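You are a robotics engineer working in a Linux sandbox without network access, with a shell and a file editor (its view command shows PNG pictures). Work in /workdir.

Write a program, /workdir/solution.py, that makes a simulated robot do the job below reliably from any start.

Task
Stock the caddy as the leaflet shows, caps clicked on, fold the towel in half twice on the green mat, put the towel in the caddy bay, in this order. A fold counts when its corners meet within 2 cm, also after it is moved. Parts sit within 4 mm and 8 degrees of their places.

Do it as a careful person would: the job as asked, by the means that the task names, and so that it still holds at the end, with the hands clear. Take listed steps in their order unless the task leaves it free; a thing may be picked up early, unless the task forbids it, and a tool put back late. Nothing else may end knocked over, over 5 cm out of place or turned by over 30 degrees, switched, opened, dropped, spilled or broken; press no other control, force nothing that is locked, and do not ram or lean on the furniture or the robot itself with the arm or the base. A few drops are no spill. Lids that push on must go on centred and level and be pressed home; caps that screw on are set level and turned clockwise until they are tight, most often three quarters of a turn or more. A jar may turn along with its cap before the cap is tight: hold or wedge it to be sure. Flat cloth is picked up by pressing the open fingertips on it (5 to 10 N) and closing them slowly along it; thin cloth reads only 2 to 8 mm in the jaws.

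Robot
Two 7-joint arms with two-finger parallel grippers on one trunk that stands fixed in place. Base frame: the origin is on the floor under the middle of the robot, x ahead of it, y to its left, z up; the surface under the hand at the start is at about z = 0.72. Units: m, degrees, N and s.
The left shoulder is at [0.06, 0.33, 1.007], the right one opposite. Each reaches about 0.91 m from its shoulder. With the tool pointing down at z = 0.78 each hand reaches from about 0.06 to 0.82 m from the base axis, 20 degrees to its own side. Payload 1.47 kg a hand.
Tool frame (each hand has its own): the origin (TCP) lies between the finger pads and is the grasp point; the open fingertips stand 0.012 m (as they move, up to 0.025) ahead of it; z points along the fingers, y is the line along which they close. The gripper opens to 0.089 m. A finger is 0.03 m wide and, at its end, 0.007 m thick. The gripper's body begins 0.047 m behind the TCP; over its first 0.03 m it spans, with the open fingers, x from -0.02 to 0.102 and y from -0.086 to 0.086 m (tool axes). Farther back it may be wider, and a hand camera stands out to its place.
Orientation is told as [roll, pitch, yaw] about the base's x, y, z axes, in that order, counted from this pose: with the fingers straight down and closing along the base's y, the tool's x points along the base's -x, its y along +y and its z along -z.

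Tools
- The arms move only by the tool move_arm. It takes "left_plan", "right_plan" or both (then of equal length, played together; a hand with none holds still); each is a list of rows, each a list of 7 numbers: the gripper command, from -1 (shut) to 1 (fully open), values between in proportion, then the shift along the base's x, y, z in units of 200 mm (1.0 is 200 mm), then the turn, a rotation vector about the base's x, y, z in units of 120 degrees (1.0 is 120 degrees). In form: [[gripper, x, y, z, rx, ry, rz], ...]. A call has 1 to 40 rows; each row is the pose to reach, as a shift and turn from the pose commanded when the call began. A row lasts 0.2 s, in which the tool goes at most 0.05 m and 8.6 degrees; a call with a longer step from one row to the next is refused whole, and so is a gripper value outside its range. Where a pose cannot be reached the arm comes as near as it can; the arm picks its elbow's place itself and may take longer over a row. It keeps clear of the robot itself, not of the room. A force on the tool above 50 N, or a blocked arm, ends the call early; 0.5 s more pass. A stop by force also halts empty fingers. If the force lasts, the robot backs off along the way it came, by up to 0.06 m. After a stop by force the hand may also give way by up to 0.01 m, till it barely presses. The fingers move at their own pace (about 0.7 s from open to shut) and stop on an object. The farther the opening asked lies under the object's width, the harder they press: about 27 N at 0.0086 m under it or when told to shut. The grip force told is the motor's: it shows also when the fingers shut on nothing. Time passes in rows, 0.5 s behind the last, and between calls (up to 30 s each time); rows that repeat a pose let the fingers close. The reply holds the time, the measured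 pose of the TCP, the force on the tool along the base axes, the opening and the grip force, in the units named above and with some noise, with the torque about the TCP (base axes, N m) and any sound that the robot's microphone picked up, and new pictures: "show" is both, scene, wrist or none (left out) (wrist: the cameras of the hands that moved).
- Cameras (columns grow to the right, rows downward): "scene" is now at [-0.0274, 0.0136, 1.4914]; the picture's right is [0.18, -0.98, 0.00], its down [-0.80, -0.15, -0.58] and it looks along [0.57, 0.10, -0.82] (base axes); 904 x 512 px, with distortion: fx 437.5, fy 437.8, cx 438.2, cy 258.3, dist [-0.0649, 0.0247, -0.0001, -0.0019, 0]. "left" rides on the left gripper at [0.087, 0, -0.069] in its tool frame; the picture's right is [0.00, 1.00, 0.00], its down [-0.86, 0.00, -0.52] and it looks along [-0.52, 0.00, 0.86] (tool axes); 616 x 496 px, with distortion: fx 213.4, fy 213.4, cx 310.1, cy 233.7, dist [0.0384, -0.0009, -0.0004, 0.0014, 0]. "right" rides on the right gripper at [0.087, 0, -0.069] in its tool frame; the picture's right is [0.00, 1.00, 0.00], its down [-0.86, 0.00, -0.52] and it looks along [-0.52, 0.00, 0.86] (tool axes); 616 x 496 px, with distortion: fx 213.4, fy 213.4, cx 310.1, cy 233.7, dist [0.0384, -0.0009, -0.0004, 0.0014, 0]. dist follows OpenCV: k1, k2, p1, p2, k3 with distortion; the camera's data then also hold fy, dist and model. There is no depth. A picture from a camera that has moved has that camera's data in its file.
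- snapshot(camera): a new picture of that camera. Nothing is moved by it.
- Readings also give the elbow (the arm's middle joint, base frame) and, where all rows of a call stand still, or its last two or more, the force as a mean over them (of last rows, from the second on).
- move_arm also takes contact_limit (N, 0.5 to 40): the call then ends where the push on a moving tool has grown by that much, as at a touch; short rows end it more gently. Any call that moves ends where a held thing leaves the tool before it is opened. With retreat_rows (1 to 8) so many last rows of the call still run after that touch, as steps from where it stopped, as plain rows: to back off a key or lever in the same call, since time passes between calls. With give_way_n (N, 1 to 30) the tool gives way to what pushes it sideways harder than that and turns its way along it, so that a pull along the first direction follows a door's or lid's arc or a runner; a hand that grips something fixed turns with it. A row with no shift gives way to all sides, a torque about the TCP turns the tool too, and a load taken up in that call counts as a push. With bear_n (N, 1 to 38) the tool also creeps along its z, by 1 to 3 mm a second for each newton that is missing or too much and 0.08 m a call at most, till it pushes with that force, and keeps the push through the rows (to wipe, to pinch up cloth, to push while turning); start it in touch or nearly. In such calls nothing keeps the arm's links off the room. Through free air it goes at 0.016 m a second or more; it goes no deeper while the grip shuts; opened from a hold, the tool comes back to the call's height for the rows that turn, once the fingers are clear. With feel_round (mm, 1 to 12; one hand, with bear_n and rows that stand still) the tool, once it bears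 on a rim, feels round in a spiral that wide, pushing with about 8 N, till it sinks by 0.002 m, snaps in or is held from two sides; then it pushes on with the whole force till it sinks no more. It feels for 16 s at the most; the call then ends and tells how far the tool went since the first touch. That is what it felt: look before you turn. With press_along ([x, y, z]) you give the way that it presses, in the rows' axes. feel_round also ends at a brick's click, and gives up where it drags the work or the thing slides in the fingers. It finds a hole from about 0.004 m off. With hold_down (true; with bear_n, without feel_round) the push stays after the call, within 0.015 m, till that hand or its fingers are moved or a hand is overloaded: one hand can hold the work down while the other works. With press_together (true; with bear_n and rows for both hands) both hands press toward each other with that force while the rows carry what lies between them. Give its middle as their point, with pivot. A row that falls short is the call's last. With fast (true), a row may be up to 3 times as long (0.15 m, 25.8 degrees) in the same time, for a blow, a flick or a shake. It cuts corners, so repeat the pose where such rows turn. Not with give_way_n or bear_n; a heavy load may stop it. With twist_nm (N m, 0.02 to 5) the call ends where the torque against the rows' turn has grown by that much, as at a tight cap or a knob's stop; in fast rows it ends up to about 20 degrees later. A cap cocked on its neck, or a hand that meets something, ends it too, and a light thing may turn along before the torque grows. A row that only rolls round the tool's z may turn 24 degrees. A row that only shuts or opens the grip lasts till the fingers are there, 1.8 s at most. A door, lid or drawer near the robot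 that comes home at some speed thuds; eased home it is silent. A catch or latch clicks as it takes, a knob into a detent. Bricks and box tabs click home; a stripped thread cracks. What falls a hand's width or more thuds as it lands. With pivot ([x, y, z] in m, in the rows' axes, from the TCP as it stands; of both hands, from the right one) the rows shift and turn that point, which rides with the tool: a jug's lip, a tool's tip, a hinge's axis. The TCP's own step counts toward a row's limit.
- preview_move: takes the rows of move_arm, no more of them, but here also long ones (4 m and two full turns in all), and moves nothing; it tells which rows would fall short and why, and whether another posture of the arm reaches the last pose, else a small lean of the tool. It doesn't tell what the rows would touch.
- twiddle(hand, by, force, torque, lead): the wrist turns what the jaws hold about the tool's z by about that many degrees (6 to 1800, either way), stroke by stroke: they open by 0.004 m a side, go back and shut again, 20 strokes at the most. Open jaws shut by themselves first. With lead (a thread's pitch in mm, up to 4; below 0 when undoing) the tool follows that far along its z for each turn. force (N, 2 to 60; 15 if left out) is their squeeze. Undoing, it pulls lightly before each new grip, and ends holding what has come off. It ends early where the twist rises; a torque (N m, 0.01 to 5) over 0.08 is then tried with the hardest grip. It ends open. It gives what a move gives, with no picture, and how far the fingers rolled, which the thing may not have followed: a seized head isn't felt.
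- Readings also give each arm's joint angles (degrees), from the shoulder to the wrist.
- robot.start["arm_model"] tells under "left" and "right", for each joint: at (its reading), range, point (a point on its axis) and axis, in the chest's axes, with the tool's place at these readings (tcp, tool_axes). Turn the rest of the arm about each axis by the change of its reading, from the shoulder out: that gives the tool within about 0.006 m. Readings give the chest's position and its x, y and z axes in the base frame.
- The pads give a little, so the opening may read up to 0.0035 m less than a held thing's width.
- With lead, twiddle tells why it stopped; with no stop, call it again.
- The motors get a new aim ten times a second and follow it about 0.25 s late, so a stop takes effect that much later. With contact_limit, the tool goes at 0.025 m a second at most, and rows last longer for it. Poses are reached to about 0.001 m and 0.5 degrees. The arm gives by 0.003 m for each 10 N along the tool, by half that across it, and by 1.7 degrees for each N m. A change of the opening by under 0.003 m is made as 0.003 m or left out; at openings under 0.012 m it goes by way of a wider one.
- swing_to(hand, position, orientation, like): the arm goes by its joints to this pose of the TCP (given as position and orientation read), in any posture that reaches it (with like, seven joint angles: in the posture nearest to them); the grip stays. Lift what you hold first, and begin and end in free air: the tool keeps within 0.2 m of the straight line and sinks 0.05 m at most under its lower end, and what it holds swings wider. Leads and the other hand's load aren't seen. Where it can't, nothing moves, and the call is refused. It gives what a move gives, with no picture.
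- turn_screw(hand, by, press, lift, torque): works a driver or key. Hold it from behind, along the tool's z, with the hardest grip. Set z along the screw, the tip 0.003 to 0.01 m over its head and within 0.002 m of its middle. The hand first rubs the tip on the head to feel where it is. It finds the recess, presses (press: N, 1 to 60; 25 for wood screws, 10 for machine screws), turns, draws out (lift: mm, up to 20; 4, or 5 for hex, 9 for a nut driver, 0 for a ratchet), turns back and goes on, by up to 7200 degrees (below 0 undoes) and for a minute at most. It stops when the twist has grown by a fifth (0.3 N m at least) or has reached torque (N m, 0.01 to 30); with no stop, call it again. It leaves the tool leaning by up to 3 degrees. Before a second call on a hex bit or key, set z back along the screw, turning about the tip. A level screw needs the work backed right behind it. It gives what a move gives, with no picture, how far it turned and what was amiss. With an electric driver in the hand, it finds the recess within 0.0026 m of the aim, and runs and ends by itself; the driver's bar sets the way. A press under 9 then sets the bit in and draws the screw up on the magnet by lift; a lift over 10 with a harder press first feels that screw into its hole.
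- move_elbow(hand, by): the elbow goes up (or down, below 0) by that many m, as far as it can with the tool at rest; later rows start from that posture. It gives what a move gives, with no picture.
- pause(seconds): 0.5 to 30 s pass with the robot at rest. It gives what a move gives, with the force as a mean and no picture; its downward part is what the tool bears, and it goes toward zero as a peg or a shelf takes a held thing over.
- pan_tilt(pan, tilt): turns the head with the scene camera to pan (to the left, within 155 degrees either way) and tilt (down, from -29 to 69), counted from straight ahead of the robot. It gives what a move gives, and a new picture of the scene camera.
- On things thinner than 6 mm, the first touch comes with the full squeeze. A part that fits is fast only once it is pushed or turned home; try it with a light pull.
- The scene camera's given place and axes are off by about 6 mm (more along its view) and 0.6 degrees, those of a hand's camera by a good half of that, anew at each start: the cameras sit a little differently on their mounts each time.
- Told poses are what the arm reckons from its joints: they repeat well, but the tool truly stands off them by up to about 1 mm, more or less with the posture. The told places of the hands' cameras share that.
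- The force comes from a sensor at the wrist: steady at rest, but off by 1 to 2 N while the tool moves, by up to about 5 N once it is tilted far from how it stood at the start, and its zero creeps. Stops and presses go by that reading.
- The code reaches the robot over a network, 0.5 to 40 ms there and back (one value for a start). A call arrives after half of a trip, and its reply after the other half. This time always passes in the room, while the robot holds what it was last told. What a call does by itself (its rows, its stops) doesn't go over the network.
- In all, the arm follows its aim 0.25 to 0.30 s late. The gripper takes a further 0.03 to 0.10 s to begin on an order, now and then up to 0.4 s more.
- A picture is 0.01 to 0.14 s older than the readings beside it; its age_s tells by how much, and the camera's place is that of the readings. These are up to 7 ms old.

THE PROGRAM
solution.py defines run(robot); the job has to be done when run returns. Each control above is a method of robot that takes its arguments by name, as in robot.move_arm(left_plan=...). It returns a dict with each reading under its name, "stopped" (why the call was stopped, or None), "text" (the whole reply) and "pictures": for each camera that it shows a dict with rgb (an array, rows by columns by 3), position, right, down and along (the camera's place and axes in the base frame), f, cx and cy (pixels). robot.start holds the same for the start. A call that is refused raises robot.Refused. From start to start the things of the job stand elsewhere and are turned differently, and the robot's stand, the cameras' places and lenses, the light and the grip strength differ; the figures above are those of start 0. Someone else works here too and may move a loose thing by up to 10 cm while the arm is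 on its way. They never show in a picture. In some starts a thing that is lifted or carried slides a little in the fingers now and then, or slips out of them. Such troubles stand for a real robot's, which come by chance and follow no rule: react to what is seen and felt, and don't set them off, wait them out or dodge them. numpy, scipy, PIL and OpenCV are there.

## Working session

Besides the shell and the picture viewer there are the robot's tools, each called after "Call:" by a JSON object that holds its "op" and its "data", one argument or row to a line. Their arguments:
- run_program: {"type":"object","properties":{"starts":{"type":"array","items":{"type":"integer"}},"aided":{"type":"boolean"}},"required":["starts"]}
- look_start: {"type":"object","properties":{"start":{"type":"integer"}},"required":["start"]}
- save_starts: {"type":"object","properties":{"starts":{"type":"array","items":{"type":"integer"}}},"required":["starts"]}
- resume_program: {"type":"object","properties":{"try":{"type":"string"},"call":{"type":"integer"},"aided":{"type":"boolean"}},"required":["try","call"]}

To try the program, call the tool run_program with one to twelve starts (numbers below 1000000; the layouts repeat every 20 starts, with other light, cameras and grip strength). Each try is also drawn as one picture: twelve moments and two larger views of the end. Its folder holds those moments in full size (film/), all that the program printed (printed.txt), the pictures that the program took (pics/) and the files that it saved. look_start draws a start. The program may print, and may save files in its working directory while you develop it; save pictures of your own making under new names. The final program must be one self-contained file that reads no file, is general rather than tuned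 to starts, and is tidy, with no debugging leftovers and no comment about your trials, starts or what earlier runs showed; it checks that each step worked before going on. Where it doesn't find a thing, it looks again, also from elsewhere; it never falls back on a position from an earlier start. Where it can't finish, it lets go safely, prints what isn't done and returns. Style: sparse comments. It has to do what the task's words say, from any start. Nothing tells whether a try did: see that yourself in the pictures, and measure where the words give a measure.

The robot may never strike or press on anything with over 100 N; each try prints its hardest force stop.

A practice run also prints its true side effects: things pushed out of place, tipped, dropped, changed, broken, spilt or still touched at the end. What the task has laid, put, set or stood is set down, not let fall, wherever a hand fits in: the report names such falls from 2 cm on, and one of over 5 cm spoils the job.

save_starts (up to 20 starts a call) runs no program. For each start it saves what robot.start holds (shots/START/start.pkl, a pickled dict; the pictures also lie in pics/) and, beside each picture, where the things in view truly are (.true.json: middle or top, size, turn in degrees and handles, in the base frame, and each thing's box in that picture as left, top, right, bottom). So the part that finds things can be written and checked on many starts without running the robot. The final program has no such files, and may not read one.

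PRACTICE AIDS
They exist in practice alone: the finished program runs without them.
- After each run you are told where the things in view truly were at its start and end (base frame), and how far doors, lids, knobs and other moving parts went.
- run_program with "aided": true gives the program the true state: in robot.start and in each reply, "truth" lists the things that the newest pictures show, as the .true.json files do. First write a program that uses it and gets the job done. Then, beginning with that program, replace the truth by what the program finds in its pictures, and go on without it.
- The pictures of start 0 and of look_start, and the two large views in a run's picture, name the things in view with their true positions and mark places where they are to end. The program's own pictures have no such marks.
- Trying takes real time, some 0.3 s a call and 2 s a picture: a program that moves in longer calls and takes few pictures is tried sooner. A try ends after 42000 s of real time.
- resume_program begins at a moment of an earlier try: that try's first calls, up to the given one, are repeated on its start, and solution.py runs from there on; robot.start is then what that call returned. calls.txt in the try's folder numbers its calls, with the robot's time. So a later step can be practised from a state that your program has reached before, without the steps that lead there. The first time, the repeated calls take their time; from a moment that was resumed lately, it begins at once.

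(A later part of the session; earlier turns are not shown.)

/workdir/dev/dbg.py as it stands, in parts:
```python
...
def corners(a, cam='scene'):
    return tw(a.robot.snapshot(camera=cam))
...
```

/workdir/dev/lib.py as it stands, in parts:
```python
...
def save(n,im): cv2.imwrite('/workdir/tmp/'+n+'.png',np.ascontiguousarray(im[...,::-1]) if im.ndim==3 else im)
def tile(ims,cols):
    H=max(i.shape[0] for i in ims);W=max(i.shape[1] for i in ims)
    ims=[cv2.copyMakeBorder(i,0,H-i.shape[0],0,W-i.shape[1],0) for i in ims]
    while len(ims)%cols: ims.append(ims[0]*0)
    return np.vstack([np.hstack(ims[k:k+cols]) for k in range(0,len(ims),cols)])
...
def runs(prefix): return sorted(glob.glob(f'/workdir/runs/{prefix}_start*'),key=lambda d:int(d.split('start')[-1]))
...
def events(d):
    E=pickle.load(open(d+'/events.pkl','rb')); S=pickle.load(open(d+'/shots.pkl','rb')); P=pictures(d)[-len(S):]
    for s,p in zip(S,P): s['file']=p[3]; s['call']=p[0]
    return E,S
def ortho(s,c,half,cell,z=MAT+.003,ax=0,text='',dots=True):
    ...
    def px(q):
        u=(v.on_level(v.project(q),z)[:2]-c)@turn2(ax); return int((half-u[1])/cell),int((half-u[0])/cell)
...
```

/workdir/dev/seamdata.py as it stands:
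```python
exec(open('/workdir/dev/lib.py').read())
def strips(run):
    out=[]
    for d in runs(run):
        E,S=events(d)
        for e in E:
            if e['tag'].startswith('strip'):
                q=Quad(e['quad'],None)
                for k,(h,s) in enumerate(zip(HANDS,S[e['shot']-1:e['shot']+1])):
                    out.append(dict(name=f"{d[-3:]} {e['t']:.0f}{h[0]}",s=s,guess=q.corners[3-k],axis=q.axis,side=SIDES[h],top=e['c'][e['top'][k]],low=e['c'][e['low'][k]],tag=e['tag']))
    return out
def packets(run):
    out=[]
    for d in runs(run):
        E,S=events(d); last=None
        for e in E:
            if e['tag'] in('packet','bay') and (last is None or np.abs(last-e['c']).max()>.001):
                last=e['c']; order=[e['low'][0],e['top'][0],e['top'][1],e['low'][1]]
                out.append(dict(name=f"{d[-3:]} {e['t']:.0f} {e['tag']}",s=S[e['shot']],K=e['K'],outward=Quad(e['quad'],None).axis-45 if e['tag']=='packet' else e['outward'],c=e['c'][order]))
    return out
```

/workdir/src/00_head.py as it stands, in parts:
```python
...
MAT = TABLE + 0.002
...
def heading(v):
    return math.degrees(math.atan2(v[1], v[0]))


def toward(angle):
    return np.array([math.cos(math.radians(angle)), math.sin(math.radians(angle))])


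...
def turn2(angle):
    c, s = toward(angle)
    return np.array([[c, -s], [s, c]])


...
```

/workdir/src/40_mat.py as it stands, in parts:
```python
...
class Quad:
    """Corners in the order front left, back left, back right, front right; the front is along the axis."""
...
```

```bash
cd /workdir; cat src/70_stock.py
```

```text
# ---------------------------------------------------------------- stocking the caddy

ORDER = ('pot', 'can', 'lid', 'red cap', 'green bottle', 'blue bottle', 'green cap', 'blue cap', 'remover', 'brush', 'swab tube')
# Each cap with the part that it goes on, and the height of its rim on that part when home.
CAPS = {'lid': ('pot', 0.0705), 'red cap': ('can', 0.14), 'green cap': ('green bottle', 0.0825), 'blue cap': ('blue bottle', 0.0825)}
PICK_PLAY, PLACE_PLAY, CLEAR = 0.005, 0.003, 0.014
HAND = 'right'


class Stocker:
    def __init__(self, arms, hands):
        self.arms, self.hands, self.chain = arms, hands, arms.chain[HAND]
        self.caddy, self.bodies, self.placed, self.snaps = None, {}, set(), 0
        self.blocked, self.misfits = set(), []

    def others(self, name):
        return [body for other, body in self.bodies.items() if other != name]

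    def look(self, camera=HAND):
        return paint(self.arms.look(camera), level_grid(self.caddy.xy - [0.05, 0], (0.25, 0.22), 0.005, TABLE))

    def within_reach(self, pos, rot):
        joints = self.chain.posture(pos, rot)
        return joints is not None and abs(joints[6]) < 150 and joints[3] < 163

    def go(self, way):
        return self.arms.play({HAND: way + way[-1:]})

    def rise(self, z):
        pos, rot = self.arms.aim[HAND]
        return self.arms.line(HAND, *self.hands.eased(HAND, at(pos, max(z, pos[2])), rot))

    def visit(self, xy, z, nose):
        way = self.rise(z)
        self.go(way + self.arms.line(HAND, *self.hands.pose(HAND, at(xy, z), nose, 0), FULL, start=way[-1]))
        return self.look()

    def spots(self, centre, half, cell=0.005):
        spots = level_grid(centre, half, cell, 0).reshape(-1, 3)[:, :2]
        spots = spots[spots[:, 0] < self.caddy.xy[0] + 0.2]
        return lifted(spots, self.caddy.ground(spots))

    def survey(self):
        """Find the caddy, and learn from its holes how the hand's camera is mounted."""
        arms = self.arms
        for _ in range(3):
            self.hands.park(HAND)
            self.caddy, match = spot_caddy(arms.look('scene'), (0.65, -0.15), (0.3, 0.45), range(0, 360, 4))
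            plate = self.caddy.world(PLATE)
            if match < 0.6 or not self.hands.enter(HAND, at(plate - [0.1, 0], 0.98), -90):
                arms.robot.pan_tilt(pan=heading(plate), tilt=55)
                continue
            views = [self.visit(plate + shift, z, nose) for shift, z, nose in (
                ((-0.03, 0), 0.91, -90), ((-0.03, 0), 0.84, -90), ((-0.07, 0), 0.91, -45), ((-0.07, 0.0), 0.91, 20),
                ((-0.03, 0), 0.91, 90), ((-0.03, -0.02), 0.84, 90), ((-0.03, 0), 0.91, 90))]
            caddy, match = spot_caddy(views[0], plate, 0.04, self.caddy.yaw + np.arange(-4, 5))
            caddy, fix, share = fit_caddy(views, caddy, list(HOLES), True)
            log('caddy', caddy.xy.round(4), round(caddy.yaw, 2), match, share, fix.round(4).tolist(), arms.reply['time_s'])
            if share > 0.25:
                self.caddy, arms.fix[HAND] = caddy, fix
                return
        raise Failed('the caddy was not found')

    def follow_caddy(self):
        """Look at the empty holes again, in case the caddy has shifted with all that stands in it."""
        plate, old = self.caddy.world(PLATE), self.caddy
        views = [self.visit(plate - [0.05, 0], 0.95, nose) for nose in (-90, 0, 90)]
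        empty = [name for name in HOLES if name not in self.placed]
        caddy, _, share = fit_caddy(views, old, empty) if empty else (old, None, 0)
        log('caddy again', (1000 * (caddy.world(PLATE) - plate)).round(1), round(caddy.yaw - old.yaw, 2), share)
        if share > 0.2 and np.linalg.norm(caddy.world(PLATE) - plate) > 0.0015:
            self.caddy = caddy
            for name in self.placed:
                self.bodies[name] = Body(name, at(caddy.world(old.local(self.bodies[name].foot[:2])), self.bodies[name].foot[2]))

    def find_parts(self):
        """Find all that is still to be placed, standing in front of the caddy or fallen anywhere."""
        centre = self.caddy.xy
        views = [self.visit(centre + shift, 0.93, nose) for shift, nose in (
            ((-0.22, -0.17), 45), ((-0.27, -0.02), 0), ((-0.22, 0.13), -45))]
        before, self.bodies = self.bodies, {name: self.bodies[name] for name in self.placed}
        spots, doubtful = self.spots(centre - [0.15, 0], (0.3, 0.35)), []
        for name in SHAPES:
            if name not in self.placed:
                body, fit = find_part(views, name, spots[spots[:, 2] == TABLE], self.others(name))
                if fit < 1:
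                    other, better = self.best_pose(views, name, spots)
                    if fit < 0.7 or better > fit + 0.15 * (np.linalg.norm(other.middle - body.middle) > 0.05):
                        body, fit = other, better
                    log(' found', name, body and off(body), body and body.axis.round(1), round(fit, 2))
                if fit > 0.7:
                    self.bodies[name] = body = body.like(before.get(name, body))
                    doubtful += [body] if fit < 0.85 or not body.upright else []
        for body in doubtful:
            if not self.inspect(body):
                del self.bodies[body.name]

    def best_pose(self, views, name, spots):
        holes = [at(self.caddy.hole(hole), CADDY_FLOOR) for hole in HOLES if HOLES[hole][2] > SHAPES[name].radius]
        body, fit = max(find_part(views, name, np.vstack([spots, *holes]), self.others(name)),
                        find_part(views, name, spots, self.others(name), lying=True), key=lambda found: found[1])
        if body and abs(body.axis[2]) < 0.15:
            axis, middle = unit(at(body.axis, 0)), at(body.middle, self.caddy.ground(body.middle[:2]) + body.shape.radius)
            if abs(middle[2] - body.middle[2]) < 0.005:
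                body = Body(name, middle - axis * body.shape.height / 2, axis)
        return body, fit

    def search(self, name):
        """Look all over the table for a part, from the head and from the hand, and then closely at the likeliest places."""
        centre = self.caddy.xy
        spots = self.spots(centre + [-0.12, 0.15], (0.32, 0.55), 0.007)
        views = [self.visit(centre + shift, 0.98, nose) for shift, nose in (((-0.08, -0.1), 0), ((-0.2, 0.2), 0))]
        self.hands.park(HAND)
        guesses = [self.best_pose([view], name, spots) for view in (*views, self.look('scene'))]
        self.hands.enter(HAND, at(centre - [0.2, 0], 1.0), 0)
        for guess, fit in sorted(guesses, key=lambda found: -found[1]):
            log(' guess', name, guess and off(guess), round(fit, 2))
            if fit > 0.45 and self.inspect(guess):
                return
        raise Failed(f'the {name} was not found')

    def inspect(self, guess):
        """Look at a part from two sides; True if it is there."""
        name, xy = guess.name, guess.middle[:2]
        outward = heading(xy - self.chain.shoulder[:2])
        views = [self.visit(xy - 0.03 * toward(outward), 0.93, outward + turn) for turn in (-80, 0, 80)]
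        body, fit = self.best_pose(views, name, self.spots(xy, 0.06, 0.004))
        log(' inspected', name, body and off(body), body and body.axis.round(2), round(fit, 2))
        there = fit > (0.8 if body and body.middle[1] > self.caddy.xy[1] + 0.21 else 0.68)
        if there:
            self.bodies[name] = body.like(guess)
        return there

    def seat(self, name):
        if name in CAPS:
            return Body(name, self.bodies[CAPS[name][0]].point(CAPS[name][1]))
        return Body(name, at(self.caddy.hole(name), CADDY_FLOOR))

    def clear_of_all(self, pose):
        return min((apart(pose, other) for other in self.others(pose.name)), default=1)

    def stopovers(self, body):
        """Poses on a part's way to standing upright, on the most open spots in front of the caddy or in its bay."""
        name, shape = body.name, body.shape
        areas = [self.spots(self.caddy.xy + [-0.225, y], 0.025, 0.025) for y in (-0.14, -0.02, 0.1, 0.22)]
        standing = [max((Body(name, spot) for spot in area), key=self.clear_of_all) for area in areas]
        standing = sorted([*standing, Body(name, at(self.caddy.world(BAY), CADDY_FLOOR))], key=self.clear_of_all, reverse=True)
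        standing = [pose for pose in standing if self.clear_of_all(pose) > 0.015]
        yield from standing
        for angle, stand in itertools.product((180, -135, 135, -90, 90, 0), standing):
            axis = at(toward(angle), 0)
            pose = Body(name, stand.foot - axis * shape.height / 2 + shape.radius * UP, axis)
            if self.clear_of_all(pose) > 0.015 and self.plan(body, pose) and self.plan(pose, stand):
                yield pose
        if body.axis[2] < -0.9:
            yield from (Body(name, stand.point(shape.height), -UP) for stand in standing)

    def route(self, name):
        """The next move on a part's way to its seat, as (part, goal, plan) or None; it may be to clear a neighbour away."""
        body = self.bodies[name]
        near = [other for other in self.others(name) if other.name not in self.placed and apart(body, other) < 0.05]
        moves = itertools.chain([(body, self.seat(name))] * body.upright,
                                ((part, goal) for part in [body, *near] for goal in self.stopovers(part)))
        for part, goal in moves:
            plan = np.linalg.norm(goal.foot - part.foot) + np.linalg.norm(goal.axis - part.axis) > 0.02 and self.plan(part, goal)
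            if plan:
                return part, goal, plan
        return None

    def ceiling(self, name, start, end):
        """The height at which the hand clears what stands about its way."""
        run = end[:2] - start[:2]
        tops = [CADDY_TOP + 0.02]
        for body in self.others(name):
            share = np.clip((body.middle[:2] - start[:2]) @ run / max(run @ run, 1e-9), 0, 1)
            if np.linalg.norm(start[:2] + share * run - body.middle[:2]) < 0.14:
                tops.append(body.top)
        return max(tops) + 0.02

    def skyline(self, name, xy):
        """The height of the highest thing at or close to each of some places."""
        heights = np.where((np.abs(self.caddy.local(xy)) < CADDY_HALF + CLEAR).all(-1), CADDY_TOP, TABLE)
        for body in self.others(name):
            heights = np.maximum(heights, body.top * (body_distance(lifted(xy, body.middle[2]), body) < CLEAR))
        return heights

    def carry_way(self, grip, start, end):
        """Rows that take a held part from one pose of the hand to another, no higher than it has to go."""
        line = self.arms.line
        way = [(*start, grip.width - 0.009)]
        across = way + line(HAND, *end, step=0.02, start=way[0])
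        own = np.vstack([*hand_points(grip.width), grip.points()])
        points = np.array([at(pos, 0) + own @ tool_axes(rot).T for pos, rot, _ in across])
        needs = ndimage.maximum_filter1d((self.skyline(grip.name, points[..., :2]) + CLEAR - points[..., 2]).max(1), 3)
        needs[[0, -1]] = np.maximum(needs[[0, -1]], [start[0][2], end[0][2]])
        heights = np.minimum(np.maximum.accumulate(needs), np.maximum.accumulate(needs[::-1])[::-1])
        for (pos, rot, _), z in zip(across, heights):
            way += line(HAND, at(pos, z), rot, step=0.03, start=way[-1])
        return way[1:] + line(HAND, *end, step=0.03, start=way[-1])

    def plan(self, body, goal):
        """The grip and the two spins that leave the hand most room at a part and at its goal, or None."""
        name, others = body.name, self.others(body.name)
        if body.upright and goal.upright:
            kinds = [(pitch, 0.012) for pitch in (0, 15, 30, 45, 55, -15, -30)]
        else:
            kinds = [(pitch, depth) for pitch in (45, 58, -30, -38, 90, 70, -70, -90, -125, -135, 145)
                     for depth in (0.01, 0.003, -0.003) if depth > 0 or abs(toward(pitch)[0]) > 0.5]
        spins, lasts, options = spins_on(body), spins_on(goal), []
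        for pitch, depth in kinds:
            for rank, low in enumerate(GRIPS[name]):
                grip = Grip(name, pitch, low, depth)
                pick, place = (np.minimum(grip.rooms(pose, play, others, self.caddy), 0.011)
                               for pose, play in ((body, PICK_PLAY), (goal, PLACE_PLAY)))
                merit = (np.minimum.outer(pick, place) + 0.2 * np.add.outer(pick, place) - 5e-5 * abs(pitch) + 0.3 * depth
                         - 0.0015 * rank - 8e-6 * (np.abs(np.subtract.outer(spins, lasts)) + np.abs(lasts + 170)))
                options += [(merit[i, j], grip, spins[i], lasts[j]) for i in np.flatnonzero(pick > 0.002)
                            for j in np.flatnonzero(place > 0.002) if (name, spins[i] % 180 // 30) not in self.blocked]
        feasible = functools.cache(lambda grip, pose, spin: all(self.within_reach(*grip.pose(pose, spin, rise)) for rise in (0, 0.07)))
        ranked = (option[1:] for option in sorted(options, key=lambda option: -option[0]))
        ranked = (option for option in ranked if feasible(option[0], goal, option[2]) and feasible(option[0], body, option[1]))
        for grip, spin, last in itertools.islice(ranked, 150):
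            if all(self.within_reach(*row[:2]) for row in self.carry_way(grip, grip.pose(body, spin), grip.pose(goal, last))[::2]):
                return grip, spin, last
        return None

    def reach_for(self, pos, rot, gap):
        """Bring the empty hand over everything to a pose."""
        arms = self.arms
        high = self.ceiling(None, arms.aim[HAND][0], pos) + 0.03
        way = self.rise(high)
        if np.abs(np.array(arms.reply[HAND + '_joint angles'])[[0, 2]]).max() > 100:
            self.go(way + arms.line(HAND, *self.hands.pose(HAND, at(self.caddy.xy - [0.16, 0], 1.0), 0, 0), start=way[-1]))
            self.hands.enter(HAND, at(self.caddy.xy - [0.18, 0], 1.0), 0)
            way = arms.line(HAND)
        way += arms.line(HAND, *self.hands.eased(HAND, at(pos, max(high, pos[2])), rot), gap, start=way[-1])
        self.go(way + arms.line(HAND, pos, rot, start=way[-1]))
        if np.linalg.norm(arms.pose(HAND)[0] - pos) > 0.004:
            raise Missed('the hand did not get there')

    def confirm(self, body, reach):
        """The part as the hand's camera sees it now, within reach of where it was."""
        view, others = self.look(), self.others(body.name)
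        if not body.upright:
            seen, quality = edge_fit([view], body, others, level_grid((0, 0), reach / 2, 0.0005, 0).reshape(-1, 3))
        else:
            seen, quality = settle([view], body, others, reach)
        like = likeness([view], seen, others)[0]
        log('  seen', off(seen), round(quality, 2), round(like, 2), self.arms.reply['time_s'])
        if quality < 0.22 or like < 0.2 and body.upright:
            raise Missed(f'the {body.name} is not where it was')
        return seen

    def pick(self, body, grip, spin):
        arms = self.arms
        pos, rot = grip.pose(body, spin)
        rise = body.top + 0.045 - pos[2]
        self.reach_for(pos + rise * UP, rot, grip.width + 2 * PICK_PLAY)
        for reach in (0.01, 0.005, 0.005):
            last, body = body, self.confirm(body, reach)
            if reach < 0.01 and np.linalg.norm(body.foot - last.foot) < 0.002:
                break
            arms.move(HAND, *grip.pose(body, spin, rise))
        self.bodies[body.name] = body
        pos, rot = grip.pose(body, spin)
        if not arms.move(HAND, pos, rot, step=0.02, contact_limit=3) and arms.pose(HAND)[0][2] > pos[2] + 0.003:
            self.misfits.append((body.name, spin % 180 // 30))
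            self.blocked = {fit for fit in self.misfits[-4:] if self.misfits.count(fit) > 1}
            raise Missed(f'the fingers touched something on the way to the {body.name}')
        arms.move(HAND, gap=grip.width - 0.009)
        if abs(arms.opening(HAND) - grip.width) > 0.005:
            arms.move(HAND, gap=grip.width + 2 * PICK_PLAY)
            raise Missed(f'the fingers did not get the {body.name}')

    def carry(self, grip, goal, spin, rise):
        arms = self.arms
        arrived = self.go(self.carry_way(grip, arms.aim[HAND], grip.pose(goal, spin, rise)))
        if arms.opening(HAND) < grip.width - 0.005:
            raise Missed(f'the {grip.name} slipped out')
        return arrived

    def lower(self, grip, goal, spin, limit):
        """Lower a held part until it rests; returns how far over its goal it stopped."""
        self.arms.move(HAND, *grip.pose(goal, spin, -0.008), step=0.004, contact_limit=limit)
        return self.shortfall(grip, goal)

    def shortfall(self, grip, goal):
        if self.arms.opening(HAND) < grip.width - 0.005:
            raise Missed(f'the {grip.name} slipped out')
        log('   foot over goal', (1000 * (grip.body(*self.arms.pose(HAND)).foot - goal.foot)).round(1))
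        return grip.body(*self.arms.pose(HAND)).foot[2] - goal.foot[2]

    def let_go(self, grip, goal):
        arms = self.arms
        self.bodies[goal.name] = goal
        arms.move(HAND, gap=grip.width + 2 * PLACE_PLAY)
        self.go(arms.line(HAND, at(arms.aim[HAND][0], goal.top + 0.045), step=0.02))

    def set_down(self, grip, goal, spin):
        self.carry(grip, goal, spin, 0.02)
        self.lower(grip, goal, spin, 4)
        self.let_go(grip, goal)

    def push(self, limit):
        """Push straight down, harder and harder, until something snaps or the force reaches the limit."""
        arms = self.arms
        start, snaps = arms.pose(HAND)[0], arms.snaps
        for _ in range(18):
            pos, force = arms.pose(HAND)[0], arms.force(HAND)[2]
            if arms.snaps > snaps or force > limit - 1 or start[2] - pos[2] > 0.02:
                break
            if not arms.move(HAND, arms.aim[HAND][0] + at(start - pos, -np.clip(0.0005 * (limit - force), 0.001, 0.005)), count=2):
                break
        log('    pushed', (1000 * (arms.pose(HAND)[0] - start)).round(1), arms.force(HAND), arms.snaps - snaps)

    def touch(self, point, yaws, bodies):
        """Set the shut fingertips on a point from above, in one of the given yaws; returns the pose."""
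        points, now = np.vstack(hand_points(0)), split(self.arms.aim[HAND][1])[1]
        rots = [(attitude(yaw, pitch), pitch) for pitch in (0, 10, 20, 30, 45) for yaw in sorted(yaws, key=lambda yaw: abs(wrap(yaw - now)))]
        poses = [(point - tool_axes(rot) @ [-0.015 * (pitch > 0), 0, finger_reach(0)], rot) for rot, pitch in rots]
        for least, (pos, rot) in itertools.product((0.01, 0.001), poses):
            if (room_for(pos + points @ tool_axes(rot).T, bodies, self.caddy) > least
                    and all(self.within_reach(pos + rise * UP, rot) for rise in (-0.03, 0.02))):
                self.reach_for(pos + 0.015 * UP, rot, 0)
                self.arms.move(HAND, pos - 0.01 * UP, step=0.004, contact_limit=3)
                return pos
        raise Failed('there is no room for the fingers')

    def press(self, cap):
        pos = self.touch(cap.point(cap.shape.height), SPINS, [body for body in self.others(cap.name) if body.name != CAPS[cap.name][0]])
        self.push(47)
        self.arms.move(HAND, pos + 0.02 * UP, step=0.02)

    def roll_clear(self, body):
        """Roll a lying part a little toward its more open side."""
        if abs(body.axis[2]) > 0.5:
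            raise Failed(f'there is no room to take the {body.name}')
        others, side = self.others(body.name), unit(np.cross(body.axis, UP))
        way = max(side, -side, key=lambda way: room_for(body.middle + 0.035 * way[None], others, self.caddy))
        pos = self.touch(at(body.middle + 0.004 * way, body.middle[2] + body.shape.radius), [heading(way), heading(-way)], others)
        self.go(self.arms.line(HAND, self.arms.aim[HAND][0] + 0.02 * way, step=0.004))
        self.arms.move(HAND, pos + 0.02 * (way + UP), step=0.01)

    def insert(self, grip, seat, spin):
        """Put a held part into its hole or a held cap on its part; False if it is still in the hand."""
        arms, name = self.arms, seat.name
        self.carry(grip, seat, spin, (self.bodies[CAPS[name][0]].top if name in CAPS else CADDY_TOP) - seat.foot[2] + 0.012)
        play = 0.009 if name in CAPS else 0.018
        if self.lower(grip, seat, spin, 8) > play and name in self.misfits:
            arms.play({HAND: [(*arms.aim[HAND], arms.gap[HAND])] * 3}, bear_n=10, feel_round=4, press_along=[0, 0, -1])
            brief(arms, HAND, '   felt')
        if self.shortfall(grip, seat) > play:
            return False
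        self.let_go(grip, seat)
        return True

    def advance(self, name):
        """Take a part to its seat, or to a pose from which that will be possible; True once it is seated."""
        move = self.route(name)
        if not move:
            log('ROLL', name)
            self.roll_clear(self.bodies[name])
            return self.review(self.bodies[name])
        body, goal, (grip, spin, last) = move
        log('plan', body.name, 'pitch', round(grip.pitch), 'foot', grip.foot.round(3), spin, last, goal.foot.round(3), goal.axis.round(1))
        self.pick(body, grip, spin)
        if not np.allclose(goal.foot, self.seat(name).foot):
            self.set_down(grip, goal, last)
            return self.review(goal)
        self.snaps = self.arms.snaps
        if not self.insert(grip, goal, last):
            self.set_down(grip, self.bodies[name], spin)
            self.misfits.append(name)
            if name in CAPS and self.misfits.count(name) % 2 == 0:
                self.bodies[name] = self.bodies[name].upended()
            raise Missed(f'the {name} did not go in')
        return True

    def review(self, body):
        if not self.inspect(body):
            raise Missed(f'the {body.name} did not stay where it was put')
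        return False

    def click_on(self, name):
        for _ in range(4):
            try:
                if self.arms.snaps == self.snaps:
                    self.press(self.bodies[name])
            except Missed as reason:
                print(f'Trying again: {reason}.')
        if self.arms.snaps == self.snaps:
            raise Failed(f'the {name} did not click on')

    def place(self, name):
        for _ in range(16):
            try:
                if name not in self.bodies:
                    self.search(name)
                if self.advance(name):
                    self.placed.add(name)
                    return self.click_on(name) if name in CAPS else None
            except Missed as reason:
                print(f'Looking again: {reason}.')
                log('MISSED', reason)
                self.go(self.rise(0.96))
                if name in self.misfits:
                    self.follow_caddy()
                self.find_parts()
        raise Failed(f'the {name} could not be put in its place')

    def missing(self):
        """The parts that are not seen in their seats."""
        plate = self.caddy.world(PLATE)
        views = [self.visit(plate - [0.03, 0], 0.96, nose) for nose in (-90, 0, 90)]
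        likes = {name: max(likeness([view], self.bodies[name], self.others(name))[0] for view in views) for name in ORDER}
        log('SEATS', {name: round(float(like), 2) for name, like in likes.items()})
        # The pot is all but hidden under its lid, and the brush shows little more than its bristles.
        return [name for name in ORDER if name != 'pot' and likes[name] < (0.1 if name == 'brush' else 0.3)]

    def stock(self):
        self.survey()
        for _ in range(3):
            self.find_parts()
            for name in ORDER:
                if name not in self.placed:
                    self.place(name)
            missing = self.missing()
            if not missing:
                return
            self.placed -= set(missing)
        raise Failed(f'the {missing[0]} did not stay in its place')
```

```bash
cd /workdir/dev; sed -n 1,60p ../src/20_caddy.py; cat > t48.py <<'E'
exec(open('/workdir/dev/seamdata.py').read())
D=strips('044')
last={}
for x in D:
    key=x['name'][:3]+x['name'][-1]
    ax=turn2(x['axis']-90)
    d=(x['low']-x['top'])[:2]@ax*1000*[1,x['side']]
    print(x['name'],x['tag'][5:],'low-top (out,end)',d.round(),'z top %.0f low %.0f'%(1000*(x['top'][2]-MAT),1000*(x['low'][2]-MAT)),'guess-max',((x['guess']@ax*[1,x['side']]-np.maximum(x['top'][:2]@ax*[1,x['side']],x['low'][:2]@ax*[1,x['side']]))*1000).round())
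E
python3 t48.py
```

```text
# ---------------------------------------------------------------- the caddy

# Caddy axes: u toward the row of large holes, v toward the bay. Holes as (u, v, radius), after the leaflet.
HOLES = {
    'can': (0.072, -0.0693, 0.0277), 'pot': (0.072, -0.1395, 0.0267),
    'blue bottle': (0.0, -0.0693, 0.0207), 'green bottle': (0.0, -0.1395, 0.0207),
    'swab tube': (-0.0701, -0.0571, 0.0155), 'brush': (-0.0701, -0.1032, 0.0135), 'remover': (-0.0701, -0.1493, 0.0155),
}
CADDY_HALF = np.array([0.116, 0.175])
CADDY_TOP = TABLE + 0.036
CADDY_FLOOR = TABLE + 0.005
PLATE = np.array([0.0, -0.104])
BAY = np.array([0.0, 0.070])
BAY_HALF = np.array([0.111, 0.1])


class Caddy:
    def __init__(self, x, y, yaw):
        self.xy, self.yaw = np.array([x, y], float), float(yaw)

    def world(self, uv):
        return self.xy + np.asarray(uv, float) @ turn2(self.yaw).T

    def local(self, xy):
        return (np.asarray(xy, float) - self.xy) @ turn2(self.yaw)

    def hole(self, name):
        return self.world(HOLES[name][:2])

    def ground(self, xy):
        """The height of what a thing at these places rests on."""
        uv = self.local(xy)
        sunk = (np.abs(uv - BAY) < BAY_HALF).all(-1)
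        around = np.where(xy[..., 1] > self.xy[1] + 0.21, MAT, TABLE)
        return np.where((np.abs(uv) > CADDY_HALF).any(-1), around, np.where(sunk, CADDY_FLOOR, CADDY_TOP))


def lifted(xy, z):
    return np.concatenate([xy, np.broadcast_to(z, xy.shape[:-1])[..., None]], -1)


def level_grid(centre, half, cell, z):
    xs, ys = (np.arange(c - h, c + h + cell / 2, cell) for c, h in zip(centre, np.broadcast_to(half, 2)))
    return lifted(np.stack(np.meshgrid(xs, ys, indexing='ij'), -1), z)


def log_grey(view, blur=0.7):
    return np.log(cv2.GaussianBlur(view.rgb.astype(np.float32).mean(2), (0, 0), blur) + 6)


def spot_caddy(view, centre, half, yaws):
    """Match the pattern of holes in a picture; returns the caddy and the match (up to 1)."""
    cell = 0.002
    grid = level_grid(centre, np.add(half, 0.14), cell, CADDY_TOP)
    image = view.sample(log_grey(view), grid, 5.5)
    patch = level_grid((0, 0), 0.14, cell, 0)[..., :2]
    best = (-1.0, None)
    for yaw in yaws:
        uv = patch @ turn2(yaw) + PLATE
260 520l  low-top (out,end) [-5. -1.] z top 4 low 3 guess-max [ 1. -2.]
260 520r  low-top (out,end) [ 2. -1.] z top 2 low 1 guess-max [-3. -1.]
260 528l  patted low-top (out,end) [-5. -1.] z top 3 low 3 guess-max [ 1. -2.]
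260 528r  patted low-top (out,end) [ 2. -1.] z top 2 low 1 guess-max [-3. -1.]
261 536l  low-top (out,end) [-2.  8.] z top 2 low 1 guess-max [-5. -6.]
261 536r  low-top (out,end) [ 32. -14.] z top 11 low 1 guess-max [-4.  2.]
261 547l  low-top (out,end) [-2.  2.] z top 2 low 1 guess-max [-6. -6.]
261 547r  low-top (out,end) [ 4. -2.] z top 17 low 3 guess-max [-3. 12.]
261 555l  patted low-top (out,end) [-3.  1.] z top 2 low 1 guess-max [-6. -6.]
261 555r  patted low-top (out,end) [ 5. -2.] z top 14 low 1 guess-max [-4. 12.]
262 766l  low-top (out,end) [-3. -5.] z top 2 low 1 guess-max [-1.  1.]
262 766r  low-top (out,end) [-6.  4.] z top 1 low 2 guess-max [-1. -2.]
262 775l  patted low-top (out,end) [-4. -5.] z top 2 low 1 guess-max [-2.  1.]
262 775r  patted low-top (out,end) [-7.  5.] z top 1 low 2 guess-max [-2. -2.]
263 554l  low-top (out,end) [-8. 10.] z top 1 low 3 guess-max [-1. -2.]
263 554r  low-top (out,end) [24. -8.] z top 1 low 2 guess-max [-6. -9.]
263 565l  low-top (out,end) [-1.  2.] z top 2 low 1 guess-max [ 6. -2.]
263 565r  low-top (out,end) [-4. -0.] z top 3 low 2 guess-max [-11.  -1.]
263 573l  patted low-top (out,end) [-2.  2.] z top 1 low 1 guess-max [ 5. -2.]
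263 573r  patted low-top (out,end) [-4.  0.] z top 3 low 2 guess-max [-10.  -1.]
264 539l  low-top (out,end) [-1. -3.] z top 2 low 1 guess-max [1. 1.]
264 539r  low-top (out,end) [-28.  -1.] z top 1 low 7 guess-max [16.  3.]
264 550l  low-top (out,end) [-0. -2.] z top 2 low 1 guess-max [2. 1.]
264 550r  low-top (out,end) [24.  0.] z top 3 low 11 guess-max [17.  2.]
264 560l  low-top (out,end) [-1. -2.] z top 2 low 1 guess-max [1. 2.]
264 560r  low-top (out,end) [ 4. -1.] z top 5 low 4 guess-max [13.  1.]
264 569l  patted low-top (out,end) [-1. -2.] z top 2 low 1 guess-max [1. 2.]
264 569r  patted low-top (out,end) [ 2. -1.] z top 4 low 3 guess-max [13.  1.]
265 669l  low-top (out,end) [-8.  7.] z top 7 low 1 guess-max [ 2. -3.]
265 669r  low-top (out,end) [-3. -1.] z top 18 low 1 guess-max [-1. -1.]
265 679l  low-top (out,end) [-2.  6.] z top 8 low 1 guess-max [ 7. -3.]
265 679r  low-top (out,end) [-0.  2.] z top 17 low 1 guess-max [2. 0.]
265 687l  patted low-top (out,end) [-3.  4.] z top 5 low 1 guess-max [ 6. -3.]
265 687r  patted low-top (out,end) [-2.  2.] z top 14 low 1 guess-max [-0.  0.]
266 544l  low-top (out,end) [ 8. -8.] z top 11 low 4 guess-max [2. 0.]
266 544r  low-top (out,end) [-3.  7.] z top 14 low 5 guess-max [ 3. -0.]
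266 555l  low-top (out,end) [ 3. -4.] z top 9 low 3 guess-max [1. 5.]
266 555r  low-top (out,end) [1. 3.] z top 16 low 6 guess-max [ 7. -0.]
266 566l  patted low-top (out,end) [ 3. -4.] z top 8 low 3 guess-max [1. 5.]
266 566r  patted low-top (out,end) [-1.  3.] z top 14 low 5 guess-max [ 6. -0.]
268 543l  low-top (out,end) [ 0. -1.] z top 3 low 1 guess-max [ 0. -0.]
268 543r  low-top (out,end) [-3. -1.] z top 11 low 8 guess-max [ 1. -1.]
268 553l  patted low-top (out,end) [-1. -1.] z top 3 low 1 guess-max [-0.  0.]
268 553r  patted low-top (out,end) [-3. -2.] z top 9 low 6 guess-max [ 1. -2.]
271 554l  low-top (out,end) [ 9. -6.] z top 1 low 4 guess-max [1. 2.]
271 554r  low-top (out,end) [-1. 10.] z top 2 low 3 guess-max [-3. -0.]
271 564l  low-top (out,end) [ 3. -1.] z top 2 low 1 guess-max [0. 7.]
271 564r  low-top (out,end) [-0.  8.] z top 3 low 2 guess-max [-2. -1.]
271 574l  low-top (out,end) [-2.  3.] z top 2 low 1 guess-max [-1.  8.]
271 574r  low-top (out,end) [0. 7.] z top 3 low 2 guess-max [-2. -1.]
271 582l  patted low-top (out,end) [-1.  2.] z top 2 low 1 guess-max [-1.  8.]
271 582r  patted low-top (out,end) [2. 5.] z top 3 low 1 guess-max [-2. -1.]
273 549l  low-top (out,end) [ -2. -12.] z top 1 low 1 guess-max [0. 0.]
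273 549r  low-top (out,end) [-14.   8.] z top 6 low 1 guess-max [-1. -2.]
273 560l  low-top (out,end) [-4. -2.] z top 2 low 1 guess-max [-1.  8.]
273 560r  low-top (out,end) [-4.  3.] z top 6 low 1 guess-max [10. -3.]
273 569l  patted low-top (out,end) [-4. -2.] z top 2 low 1 guess-max [-1.  8.]
273 569r  patted low-top (out,end) [-3.  2.] z top 7 low 1 guess-max [10. -2.]
277 519l  low-top (out,end) [-2. -2.] z top 5 low 1 guess-max [ 5. -1.]
277 519r  low-top (out,end) [-2.  3.] z top 5 low 3 guess-max [2. 1.]
277 529l  patted low-top (out,end) [-3. -3.] z top 4 low 1 guess-max [ 5. -2.]
277 529r  patted low-top (out,end) [-3.  3.] z top 4 low 3 guess-max [1. 1.]
```

```bash
cd /workdir/dev; cat > t47.py <<'E'
exec(open('/workdir/dev/seamdata.py').read())
D=[x for x in strips('044') if x['tag']=='strip']
want=sys.argv[1:]
ims=[]
for x in D:
    if x['name'].replace(' ','') not in want: continue
    c=x['guess']-x['side']*.03*toward(x['axis'])-.03*toward(x['axis']-90)
    im=ortho(x['s'],c,.06,.0003,ax=x['axis']-90,text=x['name'],dots=False)
    for p,col in ((x['top'],(255,0,0)),(x['low'],(0,0,255))): cv2.circle(im,ortho.px(p),2,col,-1)
    ims.append(im)
save('a',tile(ims,4))
E
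python3 t47.py 260520l 260520r 261536l 261536r 262766r 263554r 264550r 265669r 266544l 266544r 271554l 273549r
```

```text
(no output)
```

View /workdir/tmp/a.png

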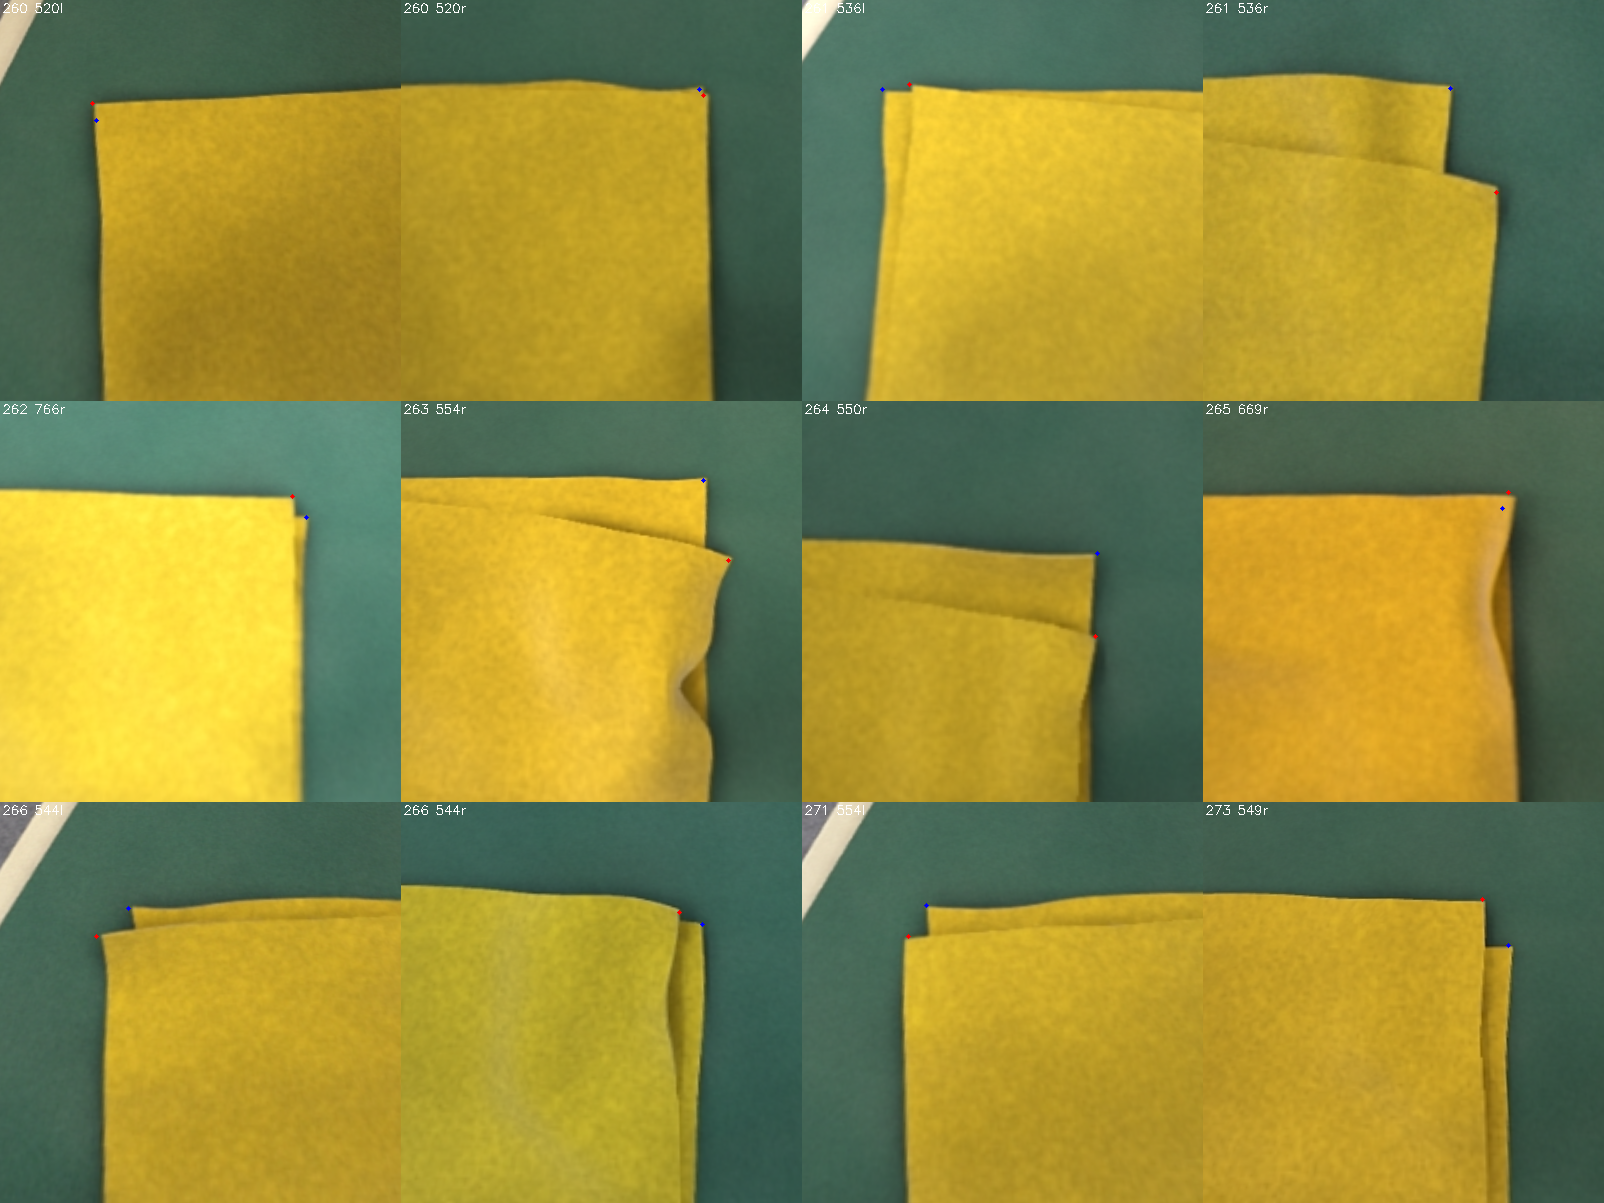

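```bash
cd /workdir/dev; cat > t49.py <<'E'
exec(open('/workdir/dev/seamdata.py').read())
for d in runs('044'):
    E,S=events(d); out=[]
    for e in E:
        if e['tag']=='strip':
            q=Quad(e['quad'],None); c=e['c'][:,:2]
            line=heading(q.corners[0]-q.corners[1]); o=toward(line-90)
            out.append([int(round(1000*((c[e['top'][k]]+c[e['low'][k]]-2*q.corners[k])@o))) for k in (0,1)])
    print(d[-3:],out)
E
python3 t49.py; cat > t50.py <<'E'
exec(open('/workdir/dev/seamdata.py').read())
D=packets('044'); ims=[]
for x in D:
    ax=x['outward']+45
    c=x['K']-.03*toward(x['outward'])
    im=ortho(x['s'],c,.05,.0004,ax=ax,text=x['name'],dots=False)
    for p,col in zip(x['c'],((0,0,0),(0,0,255),(255,0,255),(255,0,0))): cv2.circle(im,ortho.px(p),2,col,-1)
    print(x['name'],((x['c'][1:,:2]-x['c'][0,:2])@turn2(ax)*1000).round().astype(int).tolist(),((x['c'][:,2]-MAT)*1000).round().astype(int))
    ims.append(im)
save('a',tile(ims,6))
E
python3 t50.py
```

```text
260 [[333, 350]]
261 [[352, 308], [353, 334]]
262 [[321, 334]]
263 [[356, 311], [349, 340]]
264 [[314, 309], [312, 312], [313, 339]]
265 [[307, 341], [302, 338]]
266 [[346, 319], [352, 315]]
267 []
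268 [[346, 339]]
271 [[343, 348], [351, 346], [356, 346]]
273 [[315, 341], [316, 331]]
277 [[329, 315]]
260 591 packet [[2, -5], [-4, -3], [-10, -4]] [ 2  3 15 17]
261 615 packet [[-1, -3], [13, 4], [-15, -5]] [ 1  2  1 10]
261 637 packet [[4, -1], [24, 10], [11, 4]] [1 2 1 7]
261 684 bay [[87, 10], [89, 20], [99, 11]] [34  4  4 12]
262 836 packet [[4, -5], [-1, -2], [-2, 0]] [ 1  2 18 18]
263 637 packet [[-2, -2], [-2, -3], [-14, 0]] [ 1  2 13 18]
263 659 packet [[-2, -3], [7, -4], [-2, -3]] [ 1  2 12 19]
263 709 bay [[-4, -5], [4, -8], [-2, -17]] [ 4  5  8 10]
264 625 packet [[2, 0], [-2, -7], [-9, -9]] [ 1  3 15 10]
264 645 packet [[3, 0], [2, -6], [2, -3]] [ 1  3 11 12]
265 750 packet [[-3, -2], [-2, -5], [-13, -2]] [ 1  2  5 14]
265 769 packet [[1, -2], [5, -6], [0, -3]] [ 1  3  4 12]
265 816 bay [[-2, -1], [7, -2], [4, -8]] [ 4  6  4 12]
266 624 packet [[-7, -4], [6, 7], [-146, 102]] [ 1  4  1 24]
266 654 packet [[22, -3], [39, 7], [27, 4]] [ 1  1 -1 12]
266 701 bay [[4, 3], [67, -116], [83, -126]] [4 4 4 6]
268 618 packet [[-2, 1], [1, 2], [-15, -1]] [ 1  3  7 13]
268 637 packet [[2, 3], [7, 2], [2, 2]] [ 1  2  6 15]
268 683 bay [[-105, 10], [-1, -58], [-2, -55]] [ 4 18  4  9]
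271 642 packet [[-2, -2], [-4, 4], [-8, -2]] [ 1  2 19 11]
271 700 bay [[-3, -4], [9, 3], [3, 0]] [ 4  5 16 13]
273 624 packet [[3, -4], [-3, -4], [-11, 2]] [ 1  2 14 18]
273 645 packet [[6, -7], [1, -8], [-4, -5]] [ 1  2 14 19]
273 690 bay [[23, -15], [25, -22], [15, -27]] [ 4  4  5 14]
277 588 packet [[2, -2], [2, -7], [8, 3]] [ 1  3  6 21]
277 638 bay [[99, 67], [100, 60], [116, 65]] [9 4 5 6]
```

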